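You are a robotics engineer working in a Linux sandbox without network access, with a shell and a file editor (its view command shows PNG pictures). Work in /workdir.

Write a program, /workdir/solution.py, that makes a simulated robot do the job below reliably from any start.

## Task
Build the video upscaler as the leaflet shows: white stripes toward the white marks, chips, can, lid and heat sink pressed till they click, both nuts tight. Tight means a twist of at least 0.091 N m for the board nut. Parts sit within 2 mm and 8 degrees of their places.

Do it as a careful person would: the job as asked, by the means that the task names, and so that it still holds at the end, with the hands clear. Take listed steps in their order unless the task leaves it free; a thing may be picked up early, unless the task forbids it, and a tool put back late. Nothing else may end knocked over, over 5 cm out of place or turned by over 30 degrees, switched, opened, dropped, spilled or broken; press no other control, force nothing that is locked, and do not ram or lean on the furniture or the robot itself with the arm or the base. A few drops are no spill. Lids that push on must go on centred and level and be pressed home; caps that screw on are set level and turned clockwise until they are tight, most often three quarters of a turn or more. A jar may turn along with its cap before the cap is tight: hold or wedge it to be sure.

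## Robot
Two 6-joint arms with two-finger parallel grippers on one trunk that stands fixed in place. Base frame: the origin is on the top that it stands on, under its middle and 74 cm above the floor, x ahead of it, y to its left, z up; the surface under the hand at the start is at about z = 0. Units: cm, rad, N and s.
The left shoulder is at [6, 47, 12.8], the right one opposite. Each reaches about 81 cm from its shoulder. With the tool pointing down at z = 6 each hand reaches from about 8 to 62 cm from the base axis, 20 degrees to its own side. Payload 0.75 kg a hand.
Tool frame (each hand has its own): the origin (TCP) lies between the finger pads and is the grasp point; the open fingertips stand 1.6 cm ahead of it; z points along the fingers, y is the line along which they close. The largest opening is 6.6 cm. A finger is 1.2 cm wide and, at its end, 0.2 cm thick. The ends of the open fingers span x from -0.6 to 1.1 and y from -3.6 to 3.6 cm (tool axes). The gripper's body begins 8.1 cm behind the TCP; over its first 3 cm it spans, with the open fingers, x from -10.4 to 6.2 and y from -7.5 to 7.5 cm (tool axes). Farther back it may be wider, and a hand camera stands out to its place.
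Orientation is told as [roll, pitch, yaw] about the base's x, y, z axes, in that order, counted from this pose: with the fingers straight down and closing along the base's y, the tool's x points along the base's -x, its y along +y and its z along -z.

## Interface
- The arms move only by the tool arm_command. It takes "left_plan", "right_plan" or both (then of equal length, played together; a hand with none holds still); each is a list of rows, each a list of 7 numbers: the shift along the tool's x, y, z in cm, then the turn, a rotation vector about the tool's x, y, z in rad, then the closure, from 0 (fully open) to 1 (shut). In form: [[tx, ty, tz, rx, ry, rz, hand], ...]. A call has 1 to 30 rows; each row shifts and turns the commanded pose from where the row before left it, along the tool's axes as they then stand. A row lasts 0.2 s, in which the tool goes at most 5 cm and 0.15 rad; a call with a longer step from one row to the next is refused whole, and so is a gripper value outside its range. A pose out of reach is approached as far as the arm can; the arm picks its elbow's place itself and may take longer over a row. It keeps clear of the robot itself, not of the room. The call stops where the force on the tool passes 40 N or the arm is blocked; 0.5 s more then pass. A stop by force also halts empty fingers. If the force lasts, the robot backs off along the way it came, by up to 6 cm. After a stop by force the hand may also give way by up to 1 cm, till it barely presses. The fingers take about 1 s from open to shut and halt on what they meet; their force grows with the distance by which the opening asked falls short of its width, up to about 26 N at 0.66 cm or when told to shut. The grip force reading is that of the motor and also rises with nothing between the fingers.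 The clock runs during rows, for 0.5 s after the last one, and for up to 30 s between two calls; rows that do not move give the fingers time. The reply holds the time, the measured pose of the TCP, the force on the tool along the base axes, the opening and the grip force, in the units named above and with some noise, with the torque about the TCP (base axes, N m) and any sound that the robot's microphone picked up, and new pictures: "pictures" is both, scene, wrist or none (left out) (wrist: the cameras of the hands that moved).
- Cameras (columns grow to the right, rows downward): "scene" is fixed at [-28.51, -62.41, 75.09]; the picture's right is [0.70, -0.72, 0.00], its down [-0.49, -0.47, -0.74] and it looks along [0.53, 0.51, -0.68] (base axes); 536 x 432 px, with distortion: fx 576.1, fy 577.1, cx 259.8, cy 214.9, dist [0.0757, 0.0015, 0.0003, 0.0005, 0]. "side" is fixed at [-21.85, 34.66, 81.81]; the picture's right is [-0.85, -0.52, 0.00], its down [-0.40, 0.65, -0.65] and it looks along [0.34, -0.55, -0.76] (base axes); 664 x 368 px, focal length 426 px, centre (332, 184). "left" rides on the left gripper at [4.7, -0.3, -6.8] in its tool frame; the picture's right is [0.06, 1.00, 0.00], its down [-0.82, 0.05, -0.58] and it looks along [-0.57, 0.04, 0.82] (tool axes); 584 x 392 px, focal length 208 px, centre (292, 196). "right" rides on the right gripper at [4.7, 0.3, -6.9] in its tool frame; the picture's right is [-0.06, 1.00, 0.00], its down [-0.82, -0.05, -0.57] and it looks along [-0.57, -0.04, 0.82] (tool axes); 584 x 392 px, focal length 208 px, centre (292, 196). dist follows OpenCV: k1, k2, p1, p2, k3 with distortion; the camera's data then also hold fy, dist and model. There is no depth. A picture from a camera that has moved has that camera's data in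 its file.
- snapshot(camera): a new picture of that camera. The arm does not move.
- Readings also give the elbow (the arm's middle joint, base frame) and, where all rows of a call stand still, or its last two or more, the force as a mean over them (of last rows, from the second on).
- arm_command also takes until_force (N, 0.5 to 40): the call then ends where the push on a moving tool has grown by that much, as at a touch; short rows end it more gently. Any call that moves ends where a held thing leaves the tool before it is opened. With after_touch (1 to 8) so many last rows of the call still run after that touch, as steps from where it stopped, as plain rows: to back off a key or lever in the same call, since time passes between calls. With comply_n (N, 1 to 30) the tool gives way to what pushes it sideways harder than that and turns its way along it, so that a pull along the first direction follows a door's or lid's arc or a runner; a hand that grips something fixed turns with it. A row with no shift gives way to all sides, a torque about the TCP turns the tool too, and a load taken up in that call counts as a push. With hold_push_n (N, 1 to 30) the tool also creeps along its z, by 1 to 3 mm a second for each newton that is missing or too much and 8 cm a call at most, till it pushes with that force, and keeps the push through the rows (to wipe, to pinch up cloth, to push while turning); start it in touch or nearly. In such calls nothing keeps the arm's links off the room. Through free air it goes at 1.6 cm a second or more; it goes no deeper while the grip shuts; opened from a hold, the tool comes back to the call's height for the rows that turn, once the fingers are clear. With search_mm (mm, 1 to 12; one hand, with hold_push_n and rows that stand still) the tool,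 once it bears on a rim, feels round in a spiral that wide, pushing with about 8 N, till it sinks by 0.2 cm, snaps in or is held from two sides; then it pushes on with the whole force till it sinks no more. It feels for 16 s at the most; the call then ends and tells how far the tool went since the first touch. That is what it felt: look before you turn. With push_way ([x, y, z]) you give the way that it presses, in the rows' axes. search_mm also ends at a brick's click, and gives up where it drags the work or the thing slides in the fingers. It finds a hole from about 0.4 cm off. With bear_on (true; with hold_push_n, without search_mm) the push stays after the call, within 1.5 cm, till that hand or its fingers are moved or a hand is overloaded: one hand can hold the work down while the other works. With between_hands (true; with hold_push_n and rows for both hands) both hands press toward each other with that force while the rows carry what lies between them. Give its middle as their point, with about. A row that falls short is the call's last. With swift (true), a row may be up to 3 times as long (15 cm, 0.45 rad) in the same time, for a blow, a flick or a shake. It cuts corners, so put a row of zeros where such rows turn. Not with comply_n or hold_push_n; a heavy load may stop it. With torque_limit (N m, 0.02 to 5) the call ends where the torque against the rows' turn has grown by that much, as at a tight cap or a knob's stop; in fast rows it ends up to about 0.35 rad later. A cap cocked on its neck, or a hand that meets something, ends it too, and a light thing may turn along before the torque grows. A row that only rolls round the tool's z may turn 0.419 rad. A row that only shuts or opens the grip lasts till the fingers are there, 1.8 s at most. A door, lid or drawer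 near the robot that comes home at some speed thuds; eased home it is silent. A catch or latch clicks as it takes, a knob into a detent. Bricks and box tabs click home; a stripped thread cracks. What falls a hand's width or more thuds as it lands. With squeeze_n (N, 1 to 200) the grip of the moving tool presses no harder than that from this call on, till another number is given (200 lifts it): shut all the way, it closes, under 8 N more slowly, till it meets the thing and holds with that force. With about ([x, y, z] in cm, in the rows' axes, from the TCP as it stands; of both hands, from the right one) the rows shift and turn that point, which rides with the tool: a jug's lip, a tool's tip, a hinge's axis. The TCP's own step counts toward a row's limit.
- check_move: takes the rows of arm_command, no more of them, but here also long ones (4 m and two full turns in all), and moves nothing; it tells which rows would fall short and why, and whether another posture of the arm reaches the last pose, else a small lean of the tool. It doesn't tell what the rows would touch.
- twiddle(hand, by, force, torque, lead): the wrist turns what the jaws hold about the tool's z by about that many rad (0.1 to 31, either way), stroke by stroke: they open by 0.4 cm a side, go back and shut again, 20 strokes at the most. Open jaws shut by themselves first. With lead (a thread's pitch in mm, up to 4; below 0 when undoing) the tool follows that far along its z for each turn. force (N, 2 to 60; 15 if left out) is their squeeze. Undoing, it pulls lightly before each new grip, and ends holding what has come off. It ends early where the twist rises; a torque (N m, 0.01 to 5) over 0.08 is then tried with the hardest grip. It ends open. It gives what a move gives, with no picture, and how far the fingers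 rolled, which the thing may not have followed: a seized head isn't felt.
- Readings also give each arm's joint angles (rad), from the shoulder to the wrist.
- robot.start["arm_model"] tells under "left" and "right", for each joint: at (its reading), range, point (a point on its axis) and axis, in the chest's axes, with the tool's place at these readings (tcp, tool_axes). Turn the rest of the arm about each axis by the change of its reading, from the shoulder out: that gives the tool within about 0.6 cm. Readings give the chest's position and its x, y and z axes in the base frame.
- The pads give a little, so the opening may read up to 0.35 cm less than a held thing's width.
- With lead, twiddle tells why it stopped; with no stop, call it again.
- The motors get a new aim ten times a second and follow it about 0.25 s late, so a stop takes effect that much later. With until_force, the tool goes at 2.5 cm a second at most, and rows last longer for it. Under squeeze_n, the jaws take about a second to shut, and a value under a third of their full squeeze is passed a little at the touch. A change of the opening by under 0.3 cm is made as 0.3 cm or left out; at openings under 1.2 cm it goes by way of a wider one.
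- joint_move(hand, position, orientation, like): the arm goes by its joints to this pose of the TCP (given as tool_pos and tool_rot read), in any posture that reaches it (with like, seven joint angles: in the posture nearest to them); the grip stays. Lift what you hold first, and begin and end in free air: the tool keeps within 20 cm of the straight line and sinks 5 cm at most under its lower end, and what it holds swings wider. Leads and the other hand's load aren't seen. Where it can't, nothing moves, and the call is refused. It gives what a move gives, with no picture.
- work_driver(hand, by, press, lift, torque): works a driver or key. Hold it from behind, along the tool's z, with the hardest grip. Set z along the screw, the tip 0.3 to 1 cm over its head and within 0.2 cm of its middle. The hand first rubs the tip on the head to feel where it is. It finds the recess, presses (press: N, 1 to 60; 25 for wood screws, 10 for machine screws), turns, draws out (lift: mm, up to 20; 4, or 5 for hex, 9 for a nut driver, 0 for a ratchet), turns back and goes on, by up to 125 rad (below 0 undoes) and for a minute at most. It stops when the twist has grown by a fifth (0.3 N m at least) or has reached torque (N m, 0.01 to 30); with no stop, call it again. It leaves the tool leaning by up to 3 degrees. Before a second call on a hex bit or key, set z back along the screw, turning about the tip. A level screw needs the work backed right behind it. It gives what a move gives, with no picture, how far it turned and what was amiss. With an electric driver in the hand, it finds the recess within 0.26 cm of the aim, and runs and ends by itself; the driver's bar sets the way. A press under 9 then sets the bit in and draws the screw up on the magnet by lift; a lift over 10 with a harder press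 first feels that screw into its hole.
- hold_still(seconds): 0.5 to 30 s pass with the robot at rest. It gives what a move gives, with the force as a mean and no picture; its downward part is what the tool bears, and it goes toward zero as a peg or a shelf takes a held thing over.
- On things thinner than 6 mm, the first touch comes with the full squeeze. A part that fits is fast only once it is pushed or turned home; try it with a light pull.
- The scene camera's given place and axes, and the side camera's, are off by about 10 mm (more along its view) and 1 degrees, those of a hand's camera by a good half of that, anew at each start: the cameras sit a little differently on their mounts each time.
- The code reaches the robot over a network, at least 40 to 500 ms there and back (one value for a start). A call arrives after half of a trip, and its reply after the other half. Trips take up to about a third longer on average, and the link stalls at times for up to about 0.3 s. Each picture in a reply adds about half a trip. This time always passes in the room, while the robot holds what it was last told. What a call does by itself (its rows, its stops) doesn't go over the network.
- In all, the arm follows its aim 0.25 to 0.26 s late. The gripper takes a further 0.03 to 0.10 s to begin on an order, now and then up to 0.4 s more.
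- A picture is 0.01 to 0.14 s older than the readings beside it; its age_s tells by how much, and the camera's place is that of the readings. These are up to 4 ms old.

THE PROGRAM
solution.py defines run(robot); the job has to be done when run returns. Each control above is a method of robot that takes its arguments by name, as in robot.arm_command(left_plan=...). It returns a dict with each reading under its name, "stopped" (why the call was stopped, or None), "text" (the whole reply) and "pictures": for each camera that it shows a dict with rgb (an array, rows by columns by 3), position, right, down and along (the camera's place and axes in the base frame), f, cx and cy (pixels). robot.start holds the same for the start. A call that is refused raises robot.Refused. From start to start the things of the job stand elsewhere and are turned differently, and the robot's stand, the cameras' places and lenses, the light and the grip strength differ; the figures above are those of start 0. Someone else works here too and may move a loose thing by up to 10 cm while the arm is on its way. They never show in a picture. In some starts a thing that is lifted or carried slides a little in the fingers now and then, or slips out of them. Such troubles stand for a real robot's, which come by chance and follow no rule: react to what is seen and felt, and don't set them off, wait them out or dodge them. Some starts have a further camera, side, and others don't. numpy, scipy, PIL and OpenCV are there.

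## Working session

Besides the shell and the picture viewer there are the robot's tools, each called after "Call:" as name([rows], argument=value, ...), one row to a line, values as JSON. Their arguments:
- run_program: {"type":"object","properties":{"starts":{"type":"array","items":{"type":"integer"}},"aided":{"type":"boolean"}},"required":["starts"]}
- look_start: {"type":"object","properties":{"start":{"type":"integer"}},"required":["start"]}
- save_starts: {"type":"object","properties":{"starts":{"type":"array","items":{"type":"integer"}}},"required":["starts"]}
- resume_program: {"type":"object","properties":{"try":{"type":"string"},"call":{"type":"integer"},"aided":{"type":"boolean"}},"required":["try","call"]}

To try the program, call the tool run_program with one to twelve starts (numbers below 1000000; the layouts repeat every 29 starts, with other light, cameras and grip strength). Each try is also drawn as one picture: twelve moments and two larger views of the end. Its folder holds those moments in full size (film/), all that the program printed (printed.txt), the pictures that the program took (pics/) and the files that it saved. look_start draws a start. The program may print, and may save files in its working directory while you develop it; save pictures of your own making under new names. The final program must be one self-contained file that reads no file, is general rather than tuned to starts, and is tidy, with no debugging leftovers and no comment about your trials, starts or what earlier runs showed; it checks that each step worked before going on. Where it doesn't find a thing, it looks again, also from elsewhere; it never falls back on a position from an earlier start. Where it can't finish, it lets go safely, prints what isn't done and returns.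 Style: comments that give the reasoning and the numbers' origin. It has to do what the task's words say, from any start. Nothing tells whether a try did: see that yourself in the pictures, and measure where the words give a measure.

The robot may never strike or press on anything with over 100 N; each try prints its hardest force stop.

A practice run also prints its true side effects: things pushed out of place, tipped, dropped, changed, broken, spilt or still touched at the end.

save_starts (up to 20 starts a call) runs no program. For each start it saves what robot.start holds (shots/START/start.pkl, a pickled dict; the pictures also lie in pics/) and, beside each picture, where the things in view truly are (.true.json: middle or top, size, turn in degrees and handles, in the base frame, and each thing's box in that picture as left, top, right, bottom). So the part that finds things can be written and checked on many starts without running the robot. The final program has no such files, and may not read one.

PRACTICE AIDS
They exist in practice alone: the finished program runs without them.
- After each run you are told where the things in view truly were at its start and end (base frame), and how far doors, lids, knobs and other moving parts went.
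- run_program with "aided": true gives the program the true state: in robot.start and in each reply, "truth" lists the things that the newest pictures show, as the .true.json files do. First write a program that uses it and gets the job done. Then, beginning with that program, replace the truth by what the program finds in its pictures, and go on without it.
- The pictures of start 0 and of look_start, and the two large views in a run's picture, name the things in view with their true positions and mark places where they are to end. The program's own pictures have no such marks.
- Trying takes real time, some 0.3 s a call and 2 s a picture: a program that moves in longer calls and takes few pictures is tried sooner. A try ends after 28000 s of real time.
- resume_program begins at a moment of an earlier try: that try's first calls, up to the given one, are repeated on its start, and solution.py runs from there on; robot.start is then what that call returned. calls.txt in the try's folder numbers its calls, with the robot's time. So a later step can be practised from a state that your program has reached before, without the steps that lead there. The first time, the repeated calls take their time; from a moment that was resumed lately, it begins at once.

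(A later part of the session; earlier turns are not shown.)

```bash
cd /workdir; ls runs | tail -8; cat mk.sh; cat dev/res271.py; diff src/e_job.py dev/src_048/e_job.py
```

```text
048_start265
048_start266
048_start267
048_start268
048_start269
048_start270
048_start271
048_start272
# dev build: keeps the #DBG lines;  "sh mk.sh final" strips them
if [ "$1" = final ]; then cat src/[a-e]_*.py | grep -v '#DBG' > solution.py; else cat src/[a-e]_*.py "$@" > solution.py; fi

# ---- dev: takes up 048_start271 after the lid has been moved
def run(robot):
    import pickle
    np.set_printoptions(precision=3,suppress=True,linewidth=200)
    b=Builder(robot);arm=b.arm
    def truth():
        arm.look();print('TRUTH',[(u['name'][:6],u['centre'],u['yaw'],u['tilt']) for u in arm.reply.get('truth',[]) if u['name'][:4] in('shie','heat','chip')])
    try:
        arm.grip(OPENING);truth();arm.rise(3);arm.reset_aim();b.go(hand_at(18,-20,14,AHEAD));b.persist(b.survey,3)
        b.done=STEPS[:4];b.slid[0]=2.4
        for step in STEPS[4:6]:
            TAG[0]=step.kind.name;print('==',TAG[0]);b.taken,b.seated=None,False
            b.persist(lambda:b.fit(step),3);b.done.append(step)
            b.go(hand_at(13,-20,13,AHEAD));truth()
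    except Exception:
        import traceback;print(traceback.format_exc())
    pickle.dump((LOG,b.board,None,arm.offsets,arm.mount),open('log.pkl','wb'))
    print('END',arm.reply['time_s'])
96,113d95
< def crowding(views, grasp, gap):
<     """How many points of the fingers' backs, at a pose and opening, all views show against black.
< 
<     The black parts are those that a finger could tip over: the heat sink, and chips on their foam.
<     """
<     # The backs slope outward by 0.44; 0.3 cm allow for the tips' thickness and the hand's sway.
<     points = carry(grasp, [(x, side * (gap / 2 + 0.3 + 0.44 * up), TIP - up) for side in (-1, 1)
<                            for up in np.arange(0, 2.3, 0.2) for x in np.arange(-0.5, 1.5, 0.2)])
<     points = points[None, points[:, 2] < TRAY_FLOOR + SINK.tall]
<     black = other = np.zeros(points.shape[:2], bool)
<     for view in views:
<         top, seen = top_view(view, points)
<         # These parts are about a fifth as bright as the tray, and shadows about half.
<         dark = top.max(axis=2) < np.median(view.rgb.max(axis=2)[view.hidden == 0]) / 3
<         black, other = black | seen & dark, other | seen & ~dark
<     return np.sum(black & ~other)
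< 
< 
129d110
<         self.close_views = []  # of that part and what lies around it
335d315
<                 self.close_views = views
367,371c347
<         # A part that has been moved may lie close to another or to a rim; the jaws then open less.
<         roomy = [s for s in (SPARE, 0.9) if not crowding(self.close_views, grasp, kind.width + s)]
<         print(' roomy',roomy,[crowding(self.close_views, grasp, kind.width + s) for s in (SPARE,.9,.5)]) #DBG
<         for spare in roomy + [0.5]:
<             arm.grip(kind.width + spare)
---
>         for spare in (SPARE, 0.8, 0.45):  # a part that has been moved may lie close to a rim
372a349
>             arm.grip(kind.width + spare)
478,479c455
<         kind, perch = step.kind, self.perch
<         self.perch, self.close_views = None, []
---
>         kind, perch, self.perch = step.kind, self.perch, None
```

Call:
resume_program(try="048_start271", call=354, aided=true)

```text
start 271: the program ran to its end; ended at 642 s after 193 calls; force stops 0; side effects: none; picture: runs/049_start271/film.png
truly, at the start (base frame, cm): upscaler board middle [15.2, -1.0, 1.7], turned -98.0 degrees; output board middle [9.9, -31.8, 1.1], turned -92.0 degrees; long scaler chip middle [19.3, -20.9, 1.2], turned -92.0 degrees; frame store chip middle [14.8, -19.7, 1.2], turned -92.0 degrees; frame store chip middle [10.2, -19.6, 1.2], turned -92.0 degrees; clock can middle [5.8, -19.2, 1.3], turned -92.0 degrees; shield lid middle [6.3, -25.2, 0.8], turned -92.0 degrees; heat sink middle [11.9, -25.4, 1.5], turned -92.0 degrees; board nut middle [19.2, -27.9, 1.0], turned -92.0 degrees; board nut middle [19.0, -33.1, 1.0], turned -92.0 degrees; chip tray middle [12.5, -25.7, 0.7], turned -92.0 degrees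; leaflet middle [42.3, -2.0, 13.3], turned -88.0 degrees
truly, at the end (base frame, cm): upscaler board middle [17.6, -1.0, 1.7], turned -94.0 degrees; output board middle [9.9, -31.7, 1.1], turned -92.0 degrees; long scaler chip middle [22.0, 3.7, 1.9], turned -94.0 degrees; frame store chip middle [18.1, 5.2, 1.9], turned -94.0 degrees; frame store chip middle [14.1, 5.5, 1.9], turned -94.0 degrees; clock can middle [13.5, -0.3, 2.0], turned -94.0 degrees; shield lid middle [17.5, -0.8, 1.8], turned -95.0 degrees; heat sink middle [21.7, -2.7, 2.9], turned -95.0 degrees; board nut middle [19.3, -27.9, 1.0], turned -92.0 degrees; board nut middle [19.1, -33.1, 1.0], turned -92.0 degrees; chip tray middle [12.6, -25.7, 0.7], turned -92.0 degrees; leaflet middle [42.3, -2.0, 13.3], turned -88.0 degrees
```

```bash
cd /workdir; grep -n -E "roomy|TRUTH|==|END|Traceback|retry|again" runs/049_start271/dbg.txt | cut -c1-420; cat runs/049_start271/printed.txt | head
```

```text
1:TRUTH [('shield', [8.8, -23.4, 0.8], -92.0, 0), ('heat s', [12.0, -25.4, 1.5], -92.0, 0), ('chip t', [12.6, -25.7, 0.7], -92.0, 0)]
6:== shield lid
11: roomy [] [np.int64(26), np.int64(17), np.int64(8)]
22:TRUTH [('shield', [17.5, -0.8, 1.8], -95.0, 0), ('heat s', [12.1, -25.4, 1.5], -93.0, 0), ('chip t', [12.6, -25.7, 0.7], -92.0, 0)]
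23:== heat sink
28: roomy [1.6, 0.9] [np.int64(0), np.int64(0), np.int64(0)]
39:TRUTH [('shield', [17.5, -0.8, 1.8], -95.0, 0), ('heat s', [21.7, -2.7, 2.9], -95.0, 0), ('chip t', [12.6, -25.7, 0.7], -92.0, 0)]
40:END 641.6
```

View /workdir/runs/049_start271/film.png

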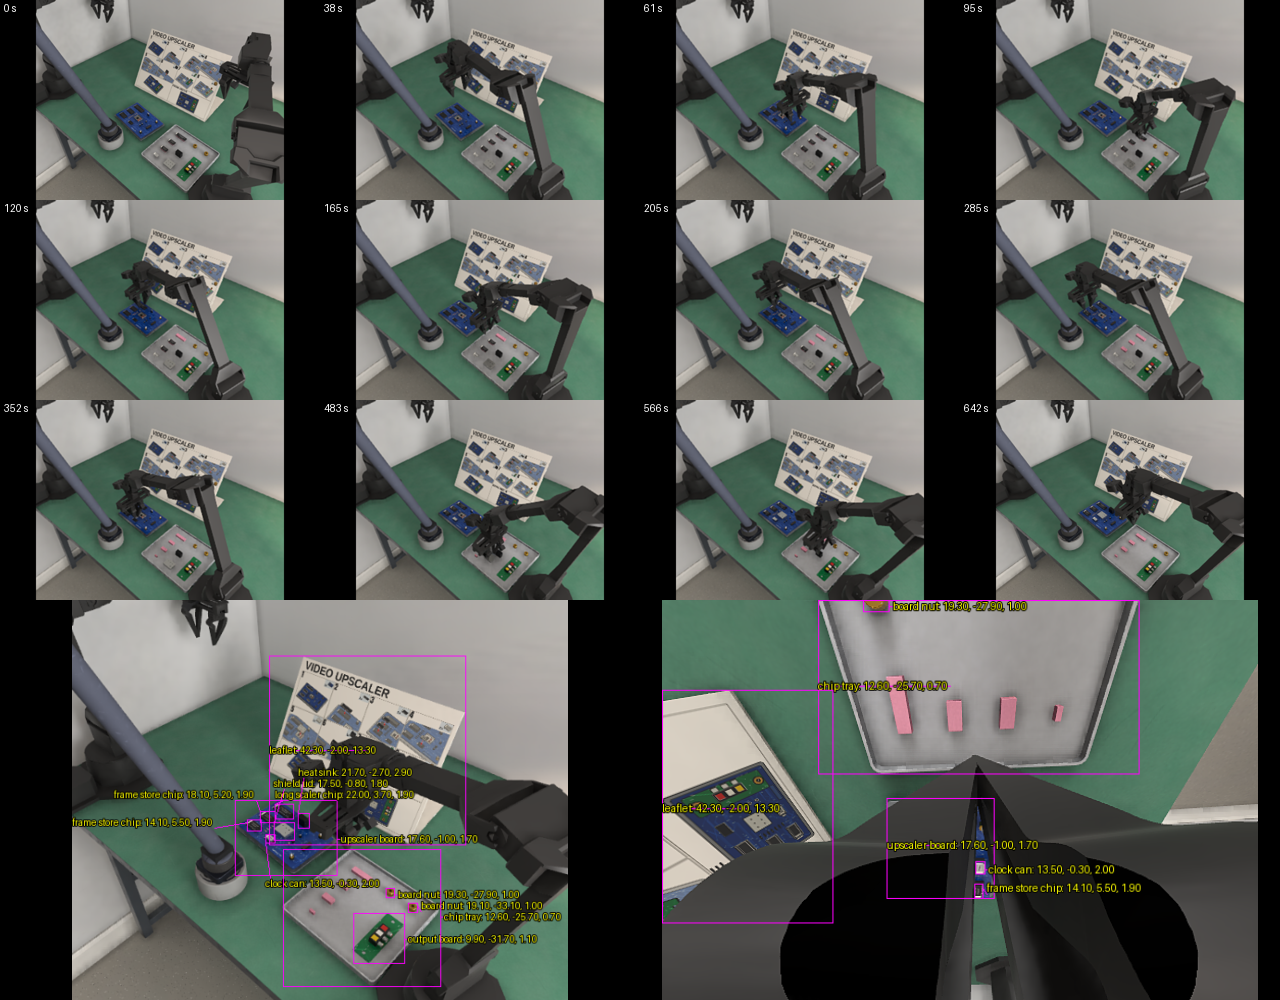

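```bash
cd /workdir; sh mk.sh final; wc -l solution.py; awk 'length>100' solution.py | head; grep -c DBG solution.py; grep -n -E "open\(|pickle|truth|LOG|TAG" solution.py; python3 -c "import ast;ast.parse(open('solution.py').read())"; python3 -m pyflakes solution.py 2>&1 | head; cp solution.py dev/final_050.py; rm -rf dev/src_050; cp -r src dev/src_050
```

```text
1567 solution.py
0
957:def in_the_open(part):
1190:                if (likeness > kind.least - 0.2 and in_the_open(part)
1285:                 for weight, spot in find_changes(before, self.scans, grid) if in_the_open(spot)]
python3.13: No module named pyflakes
```

Call:
run_program(starts=[273,274,275,276,277,278,279,280,281,282,283,284])

```text
start 273: the program ran to its end; ended at 1304 s after 1014 calls; force stops 0; side effects: none; picture: runs/050_start273/film.png
truly, at the start (base frame, cm): upscaler board middle [16.6, 5.4, 1.7], turned -77.0 degrees; output board middle [9.8, -31.2, 1.1], turned -94.0 degrees; long scaler chip middle [19.6, -20.7, 1.2], turned -94.0 degrees; frame store chip middle [15.0, -19.4, 1.2], turned -94.0 degrees; frame store chip middle [10.5, -19.1, 1.2], turned -94.0 degrees; clock can middle [6.1, -18.5, 1.3], turned -94.0 degrees; shield lid middle [6.4, -24.6, 0.8], turned -94.0 degrees; heat sink middle [12.0, -25.0, 1.5], turned -94.0 degrees; board nut middle [19.2, -27.7, 1.0], turned -94.0 degrees; board nut middle [18.9, -32.9, 1.0], turned -94.0 degrees; chip tray middle [12.6, -25.2, 0.7], turned -94.0 degrees; leaflet middle [40.5, 1.8, 13.3], turned -88.0 degrees
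truly, at the end (base frame, cm): upscaler board middle [16.7, 5.3, 1.7], turned -78.0 degrees; output board middle [18.0, -1.3, 2.9], turned -78.0 degrees; long scaler chip middle [19.5, 11.0, 1.9], turned -77.0 degrees; frame store chip middle [15.4, 11.4, 1.9], turned -78.0 degrees; frame store chip middle [11.5, 10.5, 1.9], turned -78.0 degrees; clock can middle [12.5, 4.8, 2.0], turned -78.0 degrees; shield lid middle [16.5, 5.5, 1.8], turned -78.0 degrees; heat sink middle [21.1, 4.8, 2.9], turned -77.0 degrees; board nut middle [13.8, -2.3, 3.0], turned -79.0 degrees; board nut middle [22.4, -0.4, 3.0], turned -83.0 degrees; chip tray middle [12.7, -25.2, 0.7], turned -94.0 degrees; leaflet middle [40.5, 1.8, 13.3], turned -88.0 degrees
All parts are fitted.

start 274: the program ran to its end; ended at 1146 s after 958 calls; force stops 0; side effects: none; picture: runs/050_start274/film.png
truly, at the start (base frame, cm): upscaler board middle [15.5, -0.2, 1.7], turned -85.0 degrees; output board middle [9.9, -30.8, 1.1], turned -102.0 degrees; long scaler chip middle [20.9, -21.7, 1.2], turned -102.0 degrees; frame store chip middle [16.6, -19.8, 1.2], turned -102.0 degrees; frame store chip middle [12.1, -18.8, 1.2], turned -102.0 degrees; clock can middle [7.9, -17.7, 1.3], turned -102.0 degrees; shield lid middle [7.4, -23.8, 0.8], turned -102.0 degrees; heat sink middle [12.9, -24.9, 1.5], turned -102.0 degrees; board nut middle [19.7, -28.6, 1.0], turned -102.0 degrees; board nut middle [18.7, -33.7, 1.0], turned -102.0 degrees; chip tray middle [13.5, -25.2, 0.7], turned -102.0 degrees; leaflet middle [40.8, -4.6, 13.3], turned -85.0 degrees
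truly, at the end (base frame, cm): upscaler board middle [15.4, -0.1, 1.7], turned -85.0 degrees; output board middle [16.0, -6.7, 2.9], turned -85.0 degrees; long scaler chip middle [19.0, 5.3, 1.9], turned -85.0 degrees; frame store chip middle [14.9, 6.1, 1.9], turned -85.0 degrees; frame store chip middle [10.9, 5.8, 1.9], turned -85.0 degrees; clock can middle [11.2, 0.0, 2.0], turned -85.0 degrees; shield lid middle [15.2, 0.1, 1.8], turned -85.0 degrees; heat sink middle [19.7, -1.1, 2.9], turned -85.0 degrees; board nut middle [11.6, -7.2, 3.0], turned -98.0 degrees; board nut middle [20.4, -6.5, 3.0], turned -100.0 degrees; chip tray middle [13.5, -25.2, 0.7], turned -102.0 degrees; leaflet middle [40.8, -4.6, 13.3], turned -85.0 degrees
All parts are fitted.

start 275: the program ran to its end; ended at 1239 s after 1004 calls; force stops 0; side effects: none; picture: runs/050_start275/film.png
truly, at the start (base frame, cm): upscaler board middle [18.9, 3.2, 1.7], turned -101.0 degrees; output board middle [10.1, -31.7, 1.1], turned -98.0 degrees; long scaler chip middle [20.6, -21.9, 1.2], turned -98.0 degrees; frame store chip middle [16.1, -20.2, 1.2], turned -98.0 degrees; frame store chip middle [11.6, -19.6, 1.2], turned -98.0 degrees; clock can middle [7.3, -18.8, 1.3], turned -98.0 degrees; shield lid middle [7.2, -24.8, 0.8], turned -98.0 degrees; heat sink middle [12.8, -25.6, 1.5], turned -98.0 degrees; board nut middle [19.8, -28.8, 1.0], turned -98.0 degrees; board nut middle [19.0, -34.0, 1.0], turned -98.0 degrees; leaflet middle [39.5, -2.5, 13.3], turned -89.0 degrees; chip tray middle [13.3, -25.9, 0.7], turned -98.0 degrees
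truly, at the end (base frame, cm): upscaler board middle [19.0, 3.0, 1.7], turned -100.0 degrees; output board middle [17.8, -3.6, 2.9], turned -100.0 degrees; long scaler chip middle [23.9, 7.2, 1.9], turned -100.0 degrees; frame store chip middle [20.1, 9.1, 1.9], turned -100.0 degrees; frame store chip middle [16.2, 9.8, 1.9], turned -100.0 degrees; clock can middle [15.0, 4.1, 2.0], turned -100.0 degrees; shield lid middle [18.9, 3.2, 1.8], turned -100.0 degrees; heat sink middle [22.9, 0.8, 2.9], turned -102.0 degrees; board nut middle [22.2, -4.5, 3.0], turned -101.0 degrees; board nut middle [13.5, -3.0, 3.0], turned -97.0 degrees; chip tray middle [13.3, -25.9, 0.7], turned -98.0 degrees; leaflet middle [39.5, -2.5, 13.3], turned -89.0 degrees
All parts are fitted.

start 276: the program ran to its end; ended at 770 s after 583 calls; force stops 0; side effects: none; picture: runs/050_start276/film.png
truly, at the start (base frame, cm): upscaler board middle [13.9, 4.3, 1.7], turned -94.0 degrees; output board middle [7.2, -27.6, 1.1], turned -94.0 degrees; long scaler chip middle [17.0, -17.1, 1.2], turned -94.0 degrees; frame store chip middle [12.5, -15.7, 1.2], turned -94.0 degrees; frame store chip middle [7.9, -15.4, 1.2], turned -94.0 degrees; clock can middle [3.5, -14.9, 1.3], turned -94.0 degrees; shield lid middle [3.9, -20.9, 0.8], turned -94.0 degrees; heat sink middle [9.5, -21.3, 1.5], turned -94.0 degrees; board nut middle [16.7, -24.1, 1.0], turned -94.0 degrees; board nut middle [16.3, -29.2, 1.0], turned -94.0 degrees; chip tray middle [10.0, -21.6, 0.7], turned -94.0 degrees
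truly, at the end (base frame, cm): upscaler board middle [16.6, 0.3, 1.7], turned -91.0 degrees; output board middle [7.2, -27.6, 1.1], turned -94.0 degrees; long scaler chip middle [20.7, 5.3, 1.9], turned -91.0 degrees; frame store chip middle [16.7, 6.5, 1.9], turned -91.0 degrees; frame store chip middle [12.8, 7.2, 2.2], turned -93.0 degrees; clock can middle [3.5, -14.9, 1.3], turned -94.0 degrees; shield lid middle [3.9, -20.9, 0.8], turned -94.0 degrees; heat sink middle [9.5, -21.3, 1.5], turned -94.0 degrees; board nut middle [16.7, -24.1, 1.0], turned -94.0 degrees; board nut middle [16.3, -29.2, 1.0], turned -94.0 degrees; chip tray middle [10.0, -21.6, 0.7], turned -94.0 degrees; leaflet middle [35.8, 4.5, 13.3], turned -93.0 degrees
Trouble: the frame store chip does not click
Trouble: the frame store chip does not click
Trouble: the frame store chip does not click
Trouble: the frame store chip does not click
Trouble: the frame store chip does not click
Trouble: the frame store chip does not click
Trouble: the frame store chip does not click
Trouble: the frame store chip does not click
Stopped: 8 tries have failed
Not done: frame store chip, clock can, shield lid, heat sink, output board, board nut, board nut

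start 277: the program ran to its end; ended at 1248 s after 965 calls; force stops 0; side effects: none; picture: runs/050_start277/film.png
truly, at the start (base frame, cm): upscaler board middle [16.3, 0.2, 1.7], turned -79.0 degrees; output board middle [8.5, -31.8, 1.1], turned -89.0 degrees; long scaler chip middle [17.4, -20.5, 1.2], turned -89.0 degrees; frame store chip middle [12.8, -19.5, 1.2], turned -89.0 degrees; frame store chip middle [8.2, -19.6, 1.2], turned -89.0 degrees; clock can middle [3.8, -19.4, 1.3], turned -89.0 degrees; shield lid middle [4.6, -25.4, 0.8], turned -89.0 degrees; heat sink middle [10.2, -25.3, 1.5], turned -89.0 degrees; board nut middle [17.7, -27.5, 1.0], turned -89.0 degrees; board nut middle [17.7, -32.7, 1.0], turned -89.0 degrees
truly, at the end (base frame, cm): upscaler board middle [16.2, 0.1, 1.7], turned -79.0 degrees; output board middle [17.5, -6.5, 2.9], turned -79.0 degrees; long scaler chip middle [19.2, 5.7, 1.9], turned -79.0 degrees; frame store chip middle [11.1, 5.4, 1.9], turned -79.0 degrees; frame store chip middle [15.0, 6.1, 1.9], turned -79.0 degrees; clock can middle [12.0, -0.4, 2.0], turned -79.0 degrees; shield lid middle [16.0, 0.2, 1.8], turned -79.0 degrees; heat sink middle [20.6, -0.5, 2.9], turned -79.0 degrees; board nut middle [13.2, -7.5, 3.0], turned -81.0 degrees; board nut middle [21.9, -5.8, 3.0], turned -81.0 degrees; chip tray middle [10.9, -25.5, 0.7], turned -90.0 degrees; leaflet middle [41.4, -1.2, 13.3], turned -95.0 degrees
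All parts are fitted.

start 278: the program ran to its end; ended at 1427 s after 1004 calls; force stops 0; side effects: none; picture: runs/050_start278/film.png
truly, at the start (base frame, cm): upscaler board middle [18.1, 4.2, 1.7], turned -83.0 degrees; output board middle [11.1, -31.1, 1.1], turned -103.0 degrees; long scaler chip middle [22.4, -22.2, 1.2], turned -103.0 degrees; frame store chip middle [18.1, -20.2, 1.2], turned -103.0 degrees; frame store chip middle [13.6, -19.2, 1.2], turned -103.0 degrees; clock can middle [9.4, -18.0, 1.3], turned -103.0 degrees; shield lid middle [8.8, -24.0, 0.8], turned -103.0 degrees; heat sink middle [14.3, -25.3, 1.5], turned -103.0 degrees; board nut middle [21.0, -29.1, 1.0], turned -103.0 degrees; board nut middle [19.9, -34.2, 1.0], turned -103.0 degrees; chip tray middle [14.8, -25.6, 0.7], turned -103.0 degrees
truly, at the end (base frame, cm): upscaler board middle [18.2, 5.0, 1.7], turned -85.0 degrees; output board middle [18.8, -1.6, 2.9], turned -85.0 degrees; long scaler chip middle [21.7, 10.4, 1.9], turned -85.0 degrees; frame store chip middle [17.6, 11.2, 1.9], turned -85.0 degrees; frame store chip middle [13.6, 10.8, 1.9], turned -85.0 degrees; clock can middle [14.0, 5.0, 2.0], turned -85.0 degrees; shield lid middle [18.0, 5.2, 1.8], turned -85.0 degrees; heat sink middle [22.5, 4.1, 2.9], turned -85.0 degrees; board nut middle [14.5, -2.1, 3.0], turned -101.0 degrees; board nut middle [23.2, -1.3, 3.0], turned -81.0 degrees; chip tray middle [14.9, -25.6, 0.7], turned -103.0 degrees; leaflet middle [40.8, -2.6, 13.3], turned -93.0 degrees
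All parts are fitted.

start 279: the program ran to its end; ended at 1208 s after 991 calls; force stops 0; side effects: none; picture: runs/050_start279/film.png
truly, at the start (base frame, cm): upscaler board middle [16.1, 4.7, 1.7], turned -102.0 degrees; output board middle [11.0, -30.3, 1.1], turned -89.0 degrees; long scaler chip middle [19.7, -18.9, 1.2], turned -89.0 degrees; frame store chip middle [15.1, -18.0, 1.2], turned -89.0 degrees; frame store chip middle [10.5, -18.1, 1.2], turned -89.0 degrees; clock can middle [6.1, -18.0, 1.3], turned -89.0 degrees; shield lid middle [7.1, -24.0, 0.8], turned -89.0 degrees; heat sink middle [12.7, -23.9, 1.5], turned -89.0 degrees; board nut middle [20.1, -25.9, 1.0], turned -89.0 degrees; board nut middle [20.3, -31.1, 1.0], turned -89.0 degrees; chip tray middle [13.3, -24.0, 0.7], turned -89.0 degrees; leaflet middle [42.6, -4.0, 13.3], turned -90.0 degrees
truly, at the end (base frame, cm): upscaler board middle [16.5, 4.5, 1.7], turned -100.0 degrees; output board middle [15.2, -2.1, 2.9], turned -100.0 degrees; long scaler chip middle [21.3, 8.7, 1.9], turned -101.0 degrees; frame store chip middle [13.6, 11.3, 1.9], turned -100.0 degrees; frame store chip middle [17.6, 10.6, 1.9], turned -100.0 degrees; clock can middle [12.4, 5.6, 2.0], turned -100.0 degrees; shield lid middle [16.3, 4.7, 1.8], turned -100.0 degrees; heat sink middle [20.3, 2.4, 2.9], turned -100.0 degrees; board nut middle [10.9, -1.4, 3.0], turned -104.0 degrees; board nut middle [19.6, -3.0, 3.0], turned -105.0 degrees; chip tray middle [13.3, -24.0, 0.7], turned -89.0 degrees; leaflet middle [42.6, -4.0, 13.3], turned -90.0 degrees
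All parts are fitted.

start 280: the program ran to its end; ended at 1285 s after 997 calls; force stops 0; side effects: none; picture: runs/050_start280/film.png
truly, at the start (base frame, cm): upscaler board middle [18.9, 4.7, 1.7], turned -99.0 degrees; output board middle [11.5, -31.5, 1.1], turned -94.0 degrees; long scaler chip middle [21.3, -20.9, 1.2], turned -94.0 degrees; frame store chip middle [16.8, -19.6, 1.2], turned -94.0 degrees; frame store chip middle [12.2, -19.3, 1.2], turned -94.0 degrees; clock can middle [7.8, -18.8, 1.3], turned -94.0 degrees; shield lid middle [8.2, -24.8, 0.8], turned -94.0 degrees; heat sink middle [13.8, -25.2, 1.5], turned -94.0 degrees; board nut middle [21.0, -27.9, 1.0], turned -94.0 degrees; board nut middle [20.6, -33.1, 1.0], turned -94.0 degrees; chip tray middle [14.4, -25.4, 0.7], turned -94.0 degrees; leaflet middle [40.2, -4.2, 13.3], turned -85.0 degrees
truly, at the end (base frame, cm): upscaler board middle [19.4, 5.2, 1.7], turned -98.0 degrees; output board middle [18.4, -1.4, 2.9], turned -98.0 degrees; long scaler chip middle [24.0, 9.6, 1.9], turned -98.0 degrees; frame store chip middle [20.2, 11.4, 1.9], turned -98.0 degrees; frame store chip middle [16.3, 11.9, 1.9], turned -98.0 degrees; clock can middle [15.3, 6.2, 2.0], turned -98.0 degrees; shield lid middle [19.2, 5.4, 1.8], turned -98.0 degrees; heat sink middle [23.3, 3.3, 2.9], turned -98.0 degrees; board nut middle [22.8, -2.1, 3.0], turned -98.0 degrees; board nut middle [14.1, -0.9, 3.0], turned -112.0 degrees; chip tray middle [14.4, -25.4, 0.7], turned -94.0 degrees; leaflet middle [40.2, -4.2, 13.3], turned -85.0 degrees
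All parts are fitted.

start 281: the program ran to its end; ended at 1525 s after 1010 calls; force stops 0; side effects: none; picture: runs/050_start281/film.png
truly, at the start (base frame, cm): upscaler board middle [17.1, -1.5, 1.7], turned -87.0 degrees; output board middle [8.9, -31.4, 1.1], turned -90.0 degrees; long scaler chip middle [17.9, -20.2, 1.2], turned -90.0 degrees; frame store chip middle [13.3, -19.2, 1.2], turned -90.0 degrees; frame store chip middle [8.7, -19.2, 1.2], turned -90.0 degrees; clock can middle [4.3, -19.0, 1.3], turned -90.0 degrees; shield lid middle [5.1, -25.0, 0.8], turned -90.0 degrees; heat sink middle [10.7, -25.0, 1.5], turned -90.0 degrees; board nut middle [18.1, -27.2, 1.0], turned -90.0 degrees; board nut middle [18.1, -32.4, 1.0], turned -90.0 degrees; chip tray middle [11.3, -25.2, 0.7], turned -90.0 degrees
truly, at the end (base frame, cm): upscaler board middle [17.3, -1.2, 1.7], turned -85.0 degrees; output board middle [17.9, -8.0, 2.9], turned -85.0 degrees; long scaler chip middle [20.9, 4.1, 1.9], turned -85.0 degrees; frame store chip middle [12.8, 4.7, 1.9], turned -85.0 degrees; frame store chip middle [16.8, 5.0, 1.9], turned -85.0 degrees; clock can middle [13.1, -1.1, 2.0], turned -85.0 degrees; shield lid middle [17.1, -1.0, 1.8], turned -85.0 degrees; heat sink middle [21.6, -2.2, 2.9], turned -85.0 degrees; board nut middle [13.5, -8.3, 3.0], turned -108.0 degrees; board nut middle [22.3, -7.6, 3.0], turned -105.0 degrees; chip tray middle [11.4, -25.2, 0.7], turned -90.0 degrees; leaflet middle [41.1, 2.0, 13.3], turned -94.0 degrees
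Trouble: stopped in row 8 (right hand): the held thing left the tool; the commanded pose is now the measured one
All parts are fitted.

start 282: the program ran to its end; ended at 1172 s after 933 calls; force stops 0; side effects: none; picture: runs/050_start282/film.png
truly, at the start (base frame, cm): upscaler board middle [16.8, -0.1, 1.7], turned -95.0 degrees; output board middle [10.4, -30.8, 1.1], turned -97.0 degrees; long scaler chip middle [20.7, -20.7, 1.2], turned -97.0 degrees; frame store chip middle [16.2, -19.2, 1.2], turned -97.0 degrees; frame store chip middle [11.7, -18.6, 1.2], turned -97.0 degrees; clock can middle [7.3, -17.9, 1.3], turned -97.0 degrees; shield lid middle [7.4, -23.9, 0.8], turned -97.0 degrees; heat sink middle [12.9, -24.6, 1.5], turned -97.0 degrees; board nut middle [20.0, -27.7, 1.0], turned -97.0 degrees; board nut middle [19.4, -32.9, 1.0], turned -97.0 degrees; leaflet middle [40.6, 0.9, 13.3], turned -86.0 degrees; chip tray middle [13.5, -24.9, 0.7], turned -97.0 degrees
truly, at the end (base frame, cm): upscaler board middle [16.7, 0.2, 1.7], turned -95.0 degrees; output board middle [16.0, -6.5, 2.9], turned -95.0 degrees; long scaler chip middle [21.1, 4.8, 1.9], turned -95.0 degrees; frame store chip middle [13.3, 6.8, 1.9], turned -95.0 degrees; frame store chip middle [17.3, 6.4, 1.9], turned -95.0 degrees; clock can middle [12.5, 1.0, 2.0], turned -96.0 degrees; shield lid middle [16.5, 0.5, 1.8], turned -95.0 degrees; heat sink middle [20.7, -1.5, 2.9], turned -95.0 degrees; board nut middle [20.4, -6.9, 3.0], turned -107.0 degrees; board nut middle [11.6, -6.1, 3.0], turned -119.0 degrees; chip tray middle [13.5, -24.9, 0.7], turned -97.0 degrees; leaflet middle [40.6, 0.9, 13.3], turned -86.0 degrees
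All parts are fitted.

start 283: the program ran to its end; ended at 1187 s after 938 calls; force stops 0; side effects: none; picture: runs/050_start283/film.png
truly, at the start (base frame, cm): upscaler board middle [15.4, 1.2, 1.7], turned -99.0 degrees; output board middle [10.3, -30.8, 1.1], turned -86.0 degrees; long scaler chip middle [18.5, -19.0, 1.2], turned -86.0 degrees; frame store chip middle [13.8, -18.3, 1.2], turned -86.0 degrees; frame store chip middle [9.2, -18.6, 1.2], turned -86.0 degrees; clock can middle [4.8, -18.7, 1.3], turned -86.0 degrees; shield lid middle [6.1, -24.7, 0.8], turned -86.0 degrees; heat sink middle [11.7, -24.3, 1.5], turned -86.0 degrees; board nut middle [19.2, -25.9, 1.0], turned -86.0 degrees; board nut middle [19.6, -31.1, 1.0], turned -86.0 degrees; chip tray middle [12.3, -24.4, 0.7], turned -86.0 degrees
truly, at the end (base frame, cm): upscaler board middle [17.3, 0.5, 1.7], turned -96.0 degrees; output board middle [16.6, -6.3, 2.9], turned -96.0 degrees; long scaler chip middle [21.8, 5.1, 1.9], turned -95.0 degrees; frame store chip middle [17.9, 6.7, 1.9], turned -96.0 degrees; frame store chip middle [13.9, 7.1, 1.9], turned -96.0 degrees; clock can middle [13.2, 1.3, 2.0], turned -96.0 degrees; shield lid middle [17.1, 0.7, 1.8], turned -95.0 degrees; heat sink middle [21.4, -1.3, 2.9], turned -95.0 degrees; board nut middle [12.3, -5.8, 3.0], turned -99.0 degrees; board nut middle [21.0, -6.7, 3.0], turned -102.0 degrees; chip tray middle [12.3, -24.4, 0.7], turned -86.0 degrees; leaflet middle [42.0, -1.9, 13.3], turned -88.0 degrees
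All parts are fitted.

start 284: the program ran to its end; ended at 1168 s after 964 calls; force stops 0; side effects: none; picture: runs/050_start284/film.png
truly, at the start (base frame, cm): upscaler board middle [18.9, 0.3, 1.7], turned -87.0 degrees; output board middle [10.3, -30.6, 1.1], turned -94.0 degrees; long scaler chip middle [20.1, -20.1, 1.2], turned -94.0 degrees; frame store chip middle [15.6, -18.7, 1.2], turned -94.0 degrees; frame store chip middle [11.0, -18.4, 1.2], turned -94.0 degrees; clock can middle [6.6, -17.9, 1.3], turned -94.0 degrees; shield lid middle [7.0, -23.9, 0.8], turned -94.0 degrees; heat sink middle [12.6, -24.3, 1.5], turned -94.0 degrees; board nut middle [19.8, -27.0, 1.0], turned -94.0 degrees; board nut middle [19.4, -32.2, 1.0], turned -94.0 degrees; chip tray middle [13.2, -24.6, 0.7], turned -94.0 degrees; leaflet middle [39.2, -1.7, 13.3], turned -95.0 degrees
truly, at the end (base frame, cm): upscaler board middle [18.9, 0.6, 1.7], turned -88.0 degrees; output board middle [19.1, -6.1, 2.9], turned -88.0 degrees; long scaler chip middle [22.7, 5.7, 1.9], turned -88.0 degrees; frame store chip middle [18.7, 6.8, 1.9], turned -88.0 degrees; frame store chip middle [14.7, 6.6, 1.9], turned -88.0 degrees; clock can middle [14.7, 0.8, 2.0], turned -88.0 degrees; shield lid middle [18.7, 0.8, 1.8], turned -88.0 degrees; heat sink middle [23.2, -0.7, 2.9], turned -87.0 degrees; board nut middle [23.5, -6.1, 3.0], turned -90.0 degrees; board nut middle [14.7, -6.4, 3.0], turned -90.0 degrees; chip tray middle [13.2, -24.6, 0.7], turned -94.0 degrees; leaflet middle [39.2, -1.7, 13.3], turned -95.0 degrees
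All parts are fitted.
```

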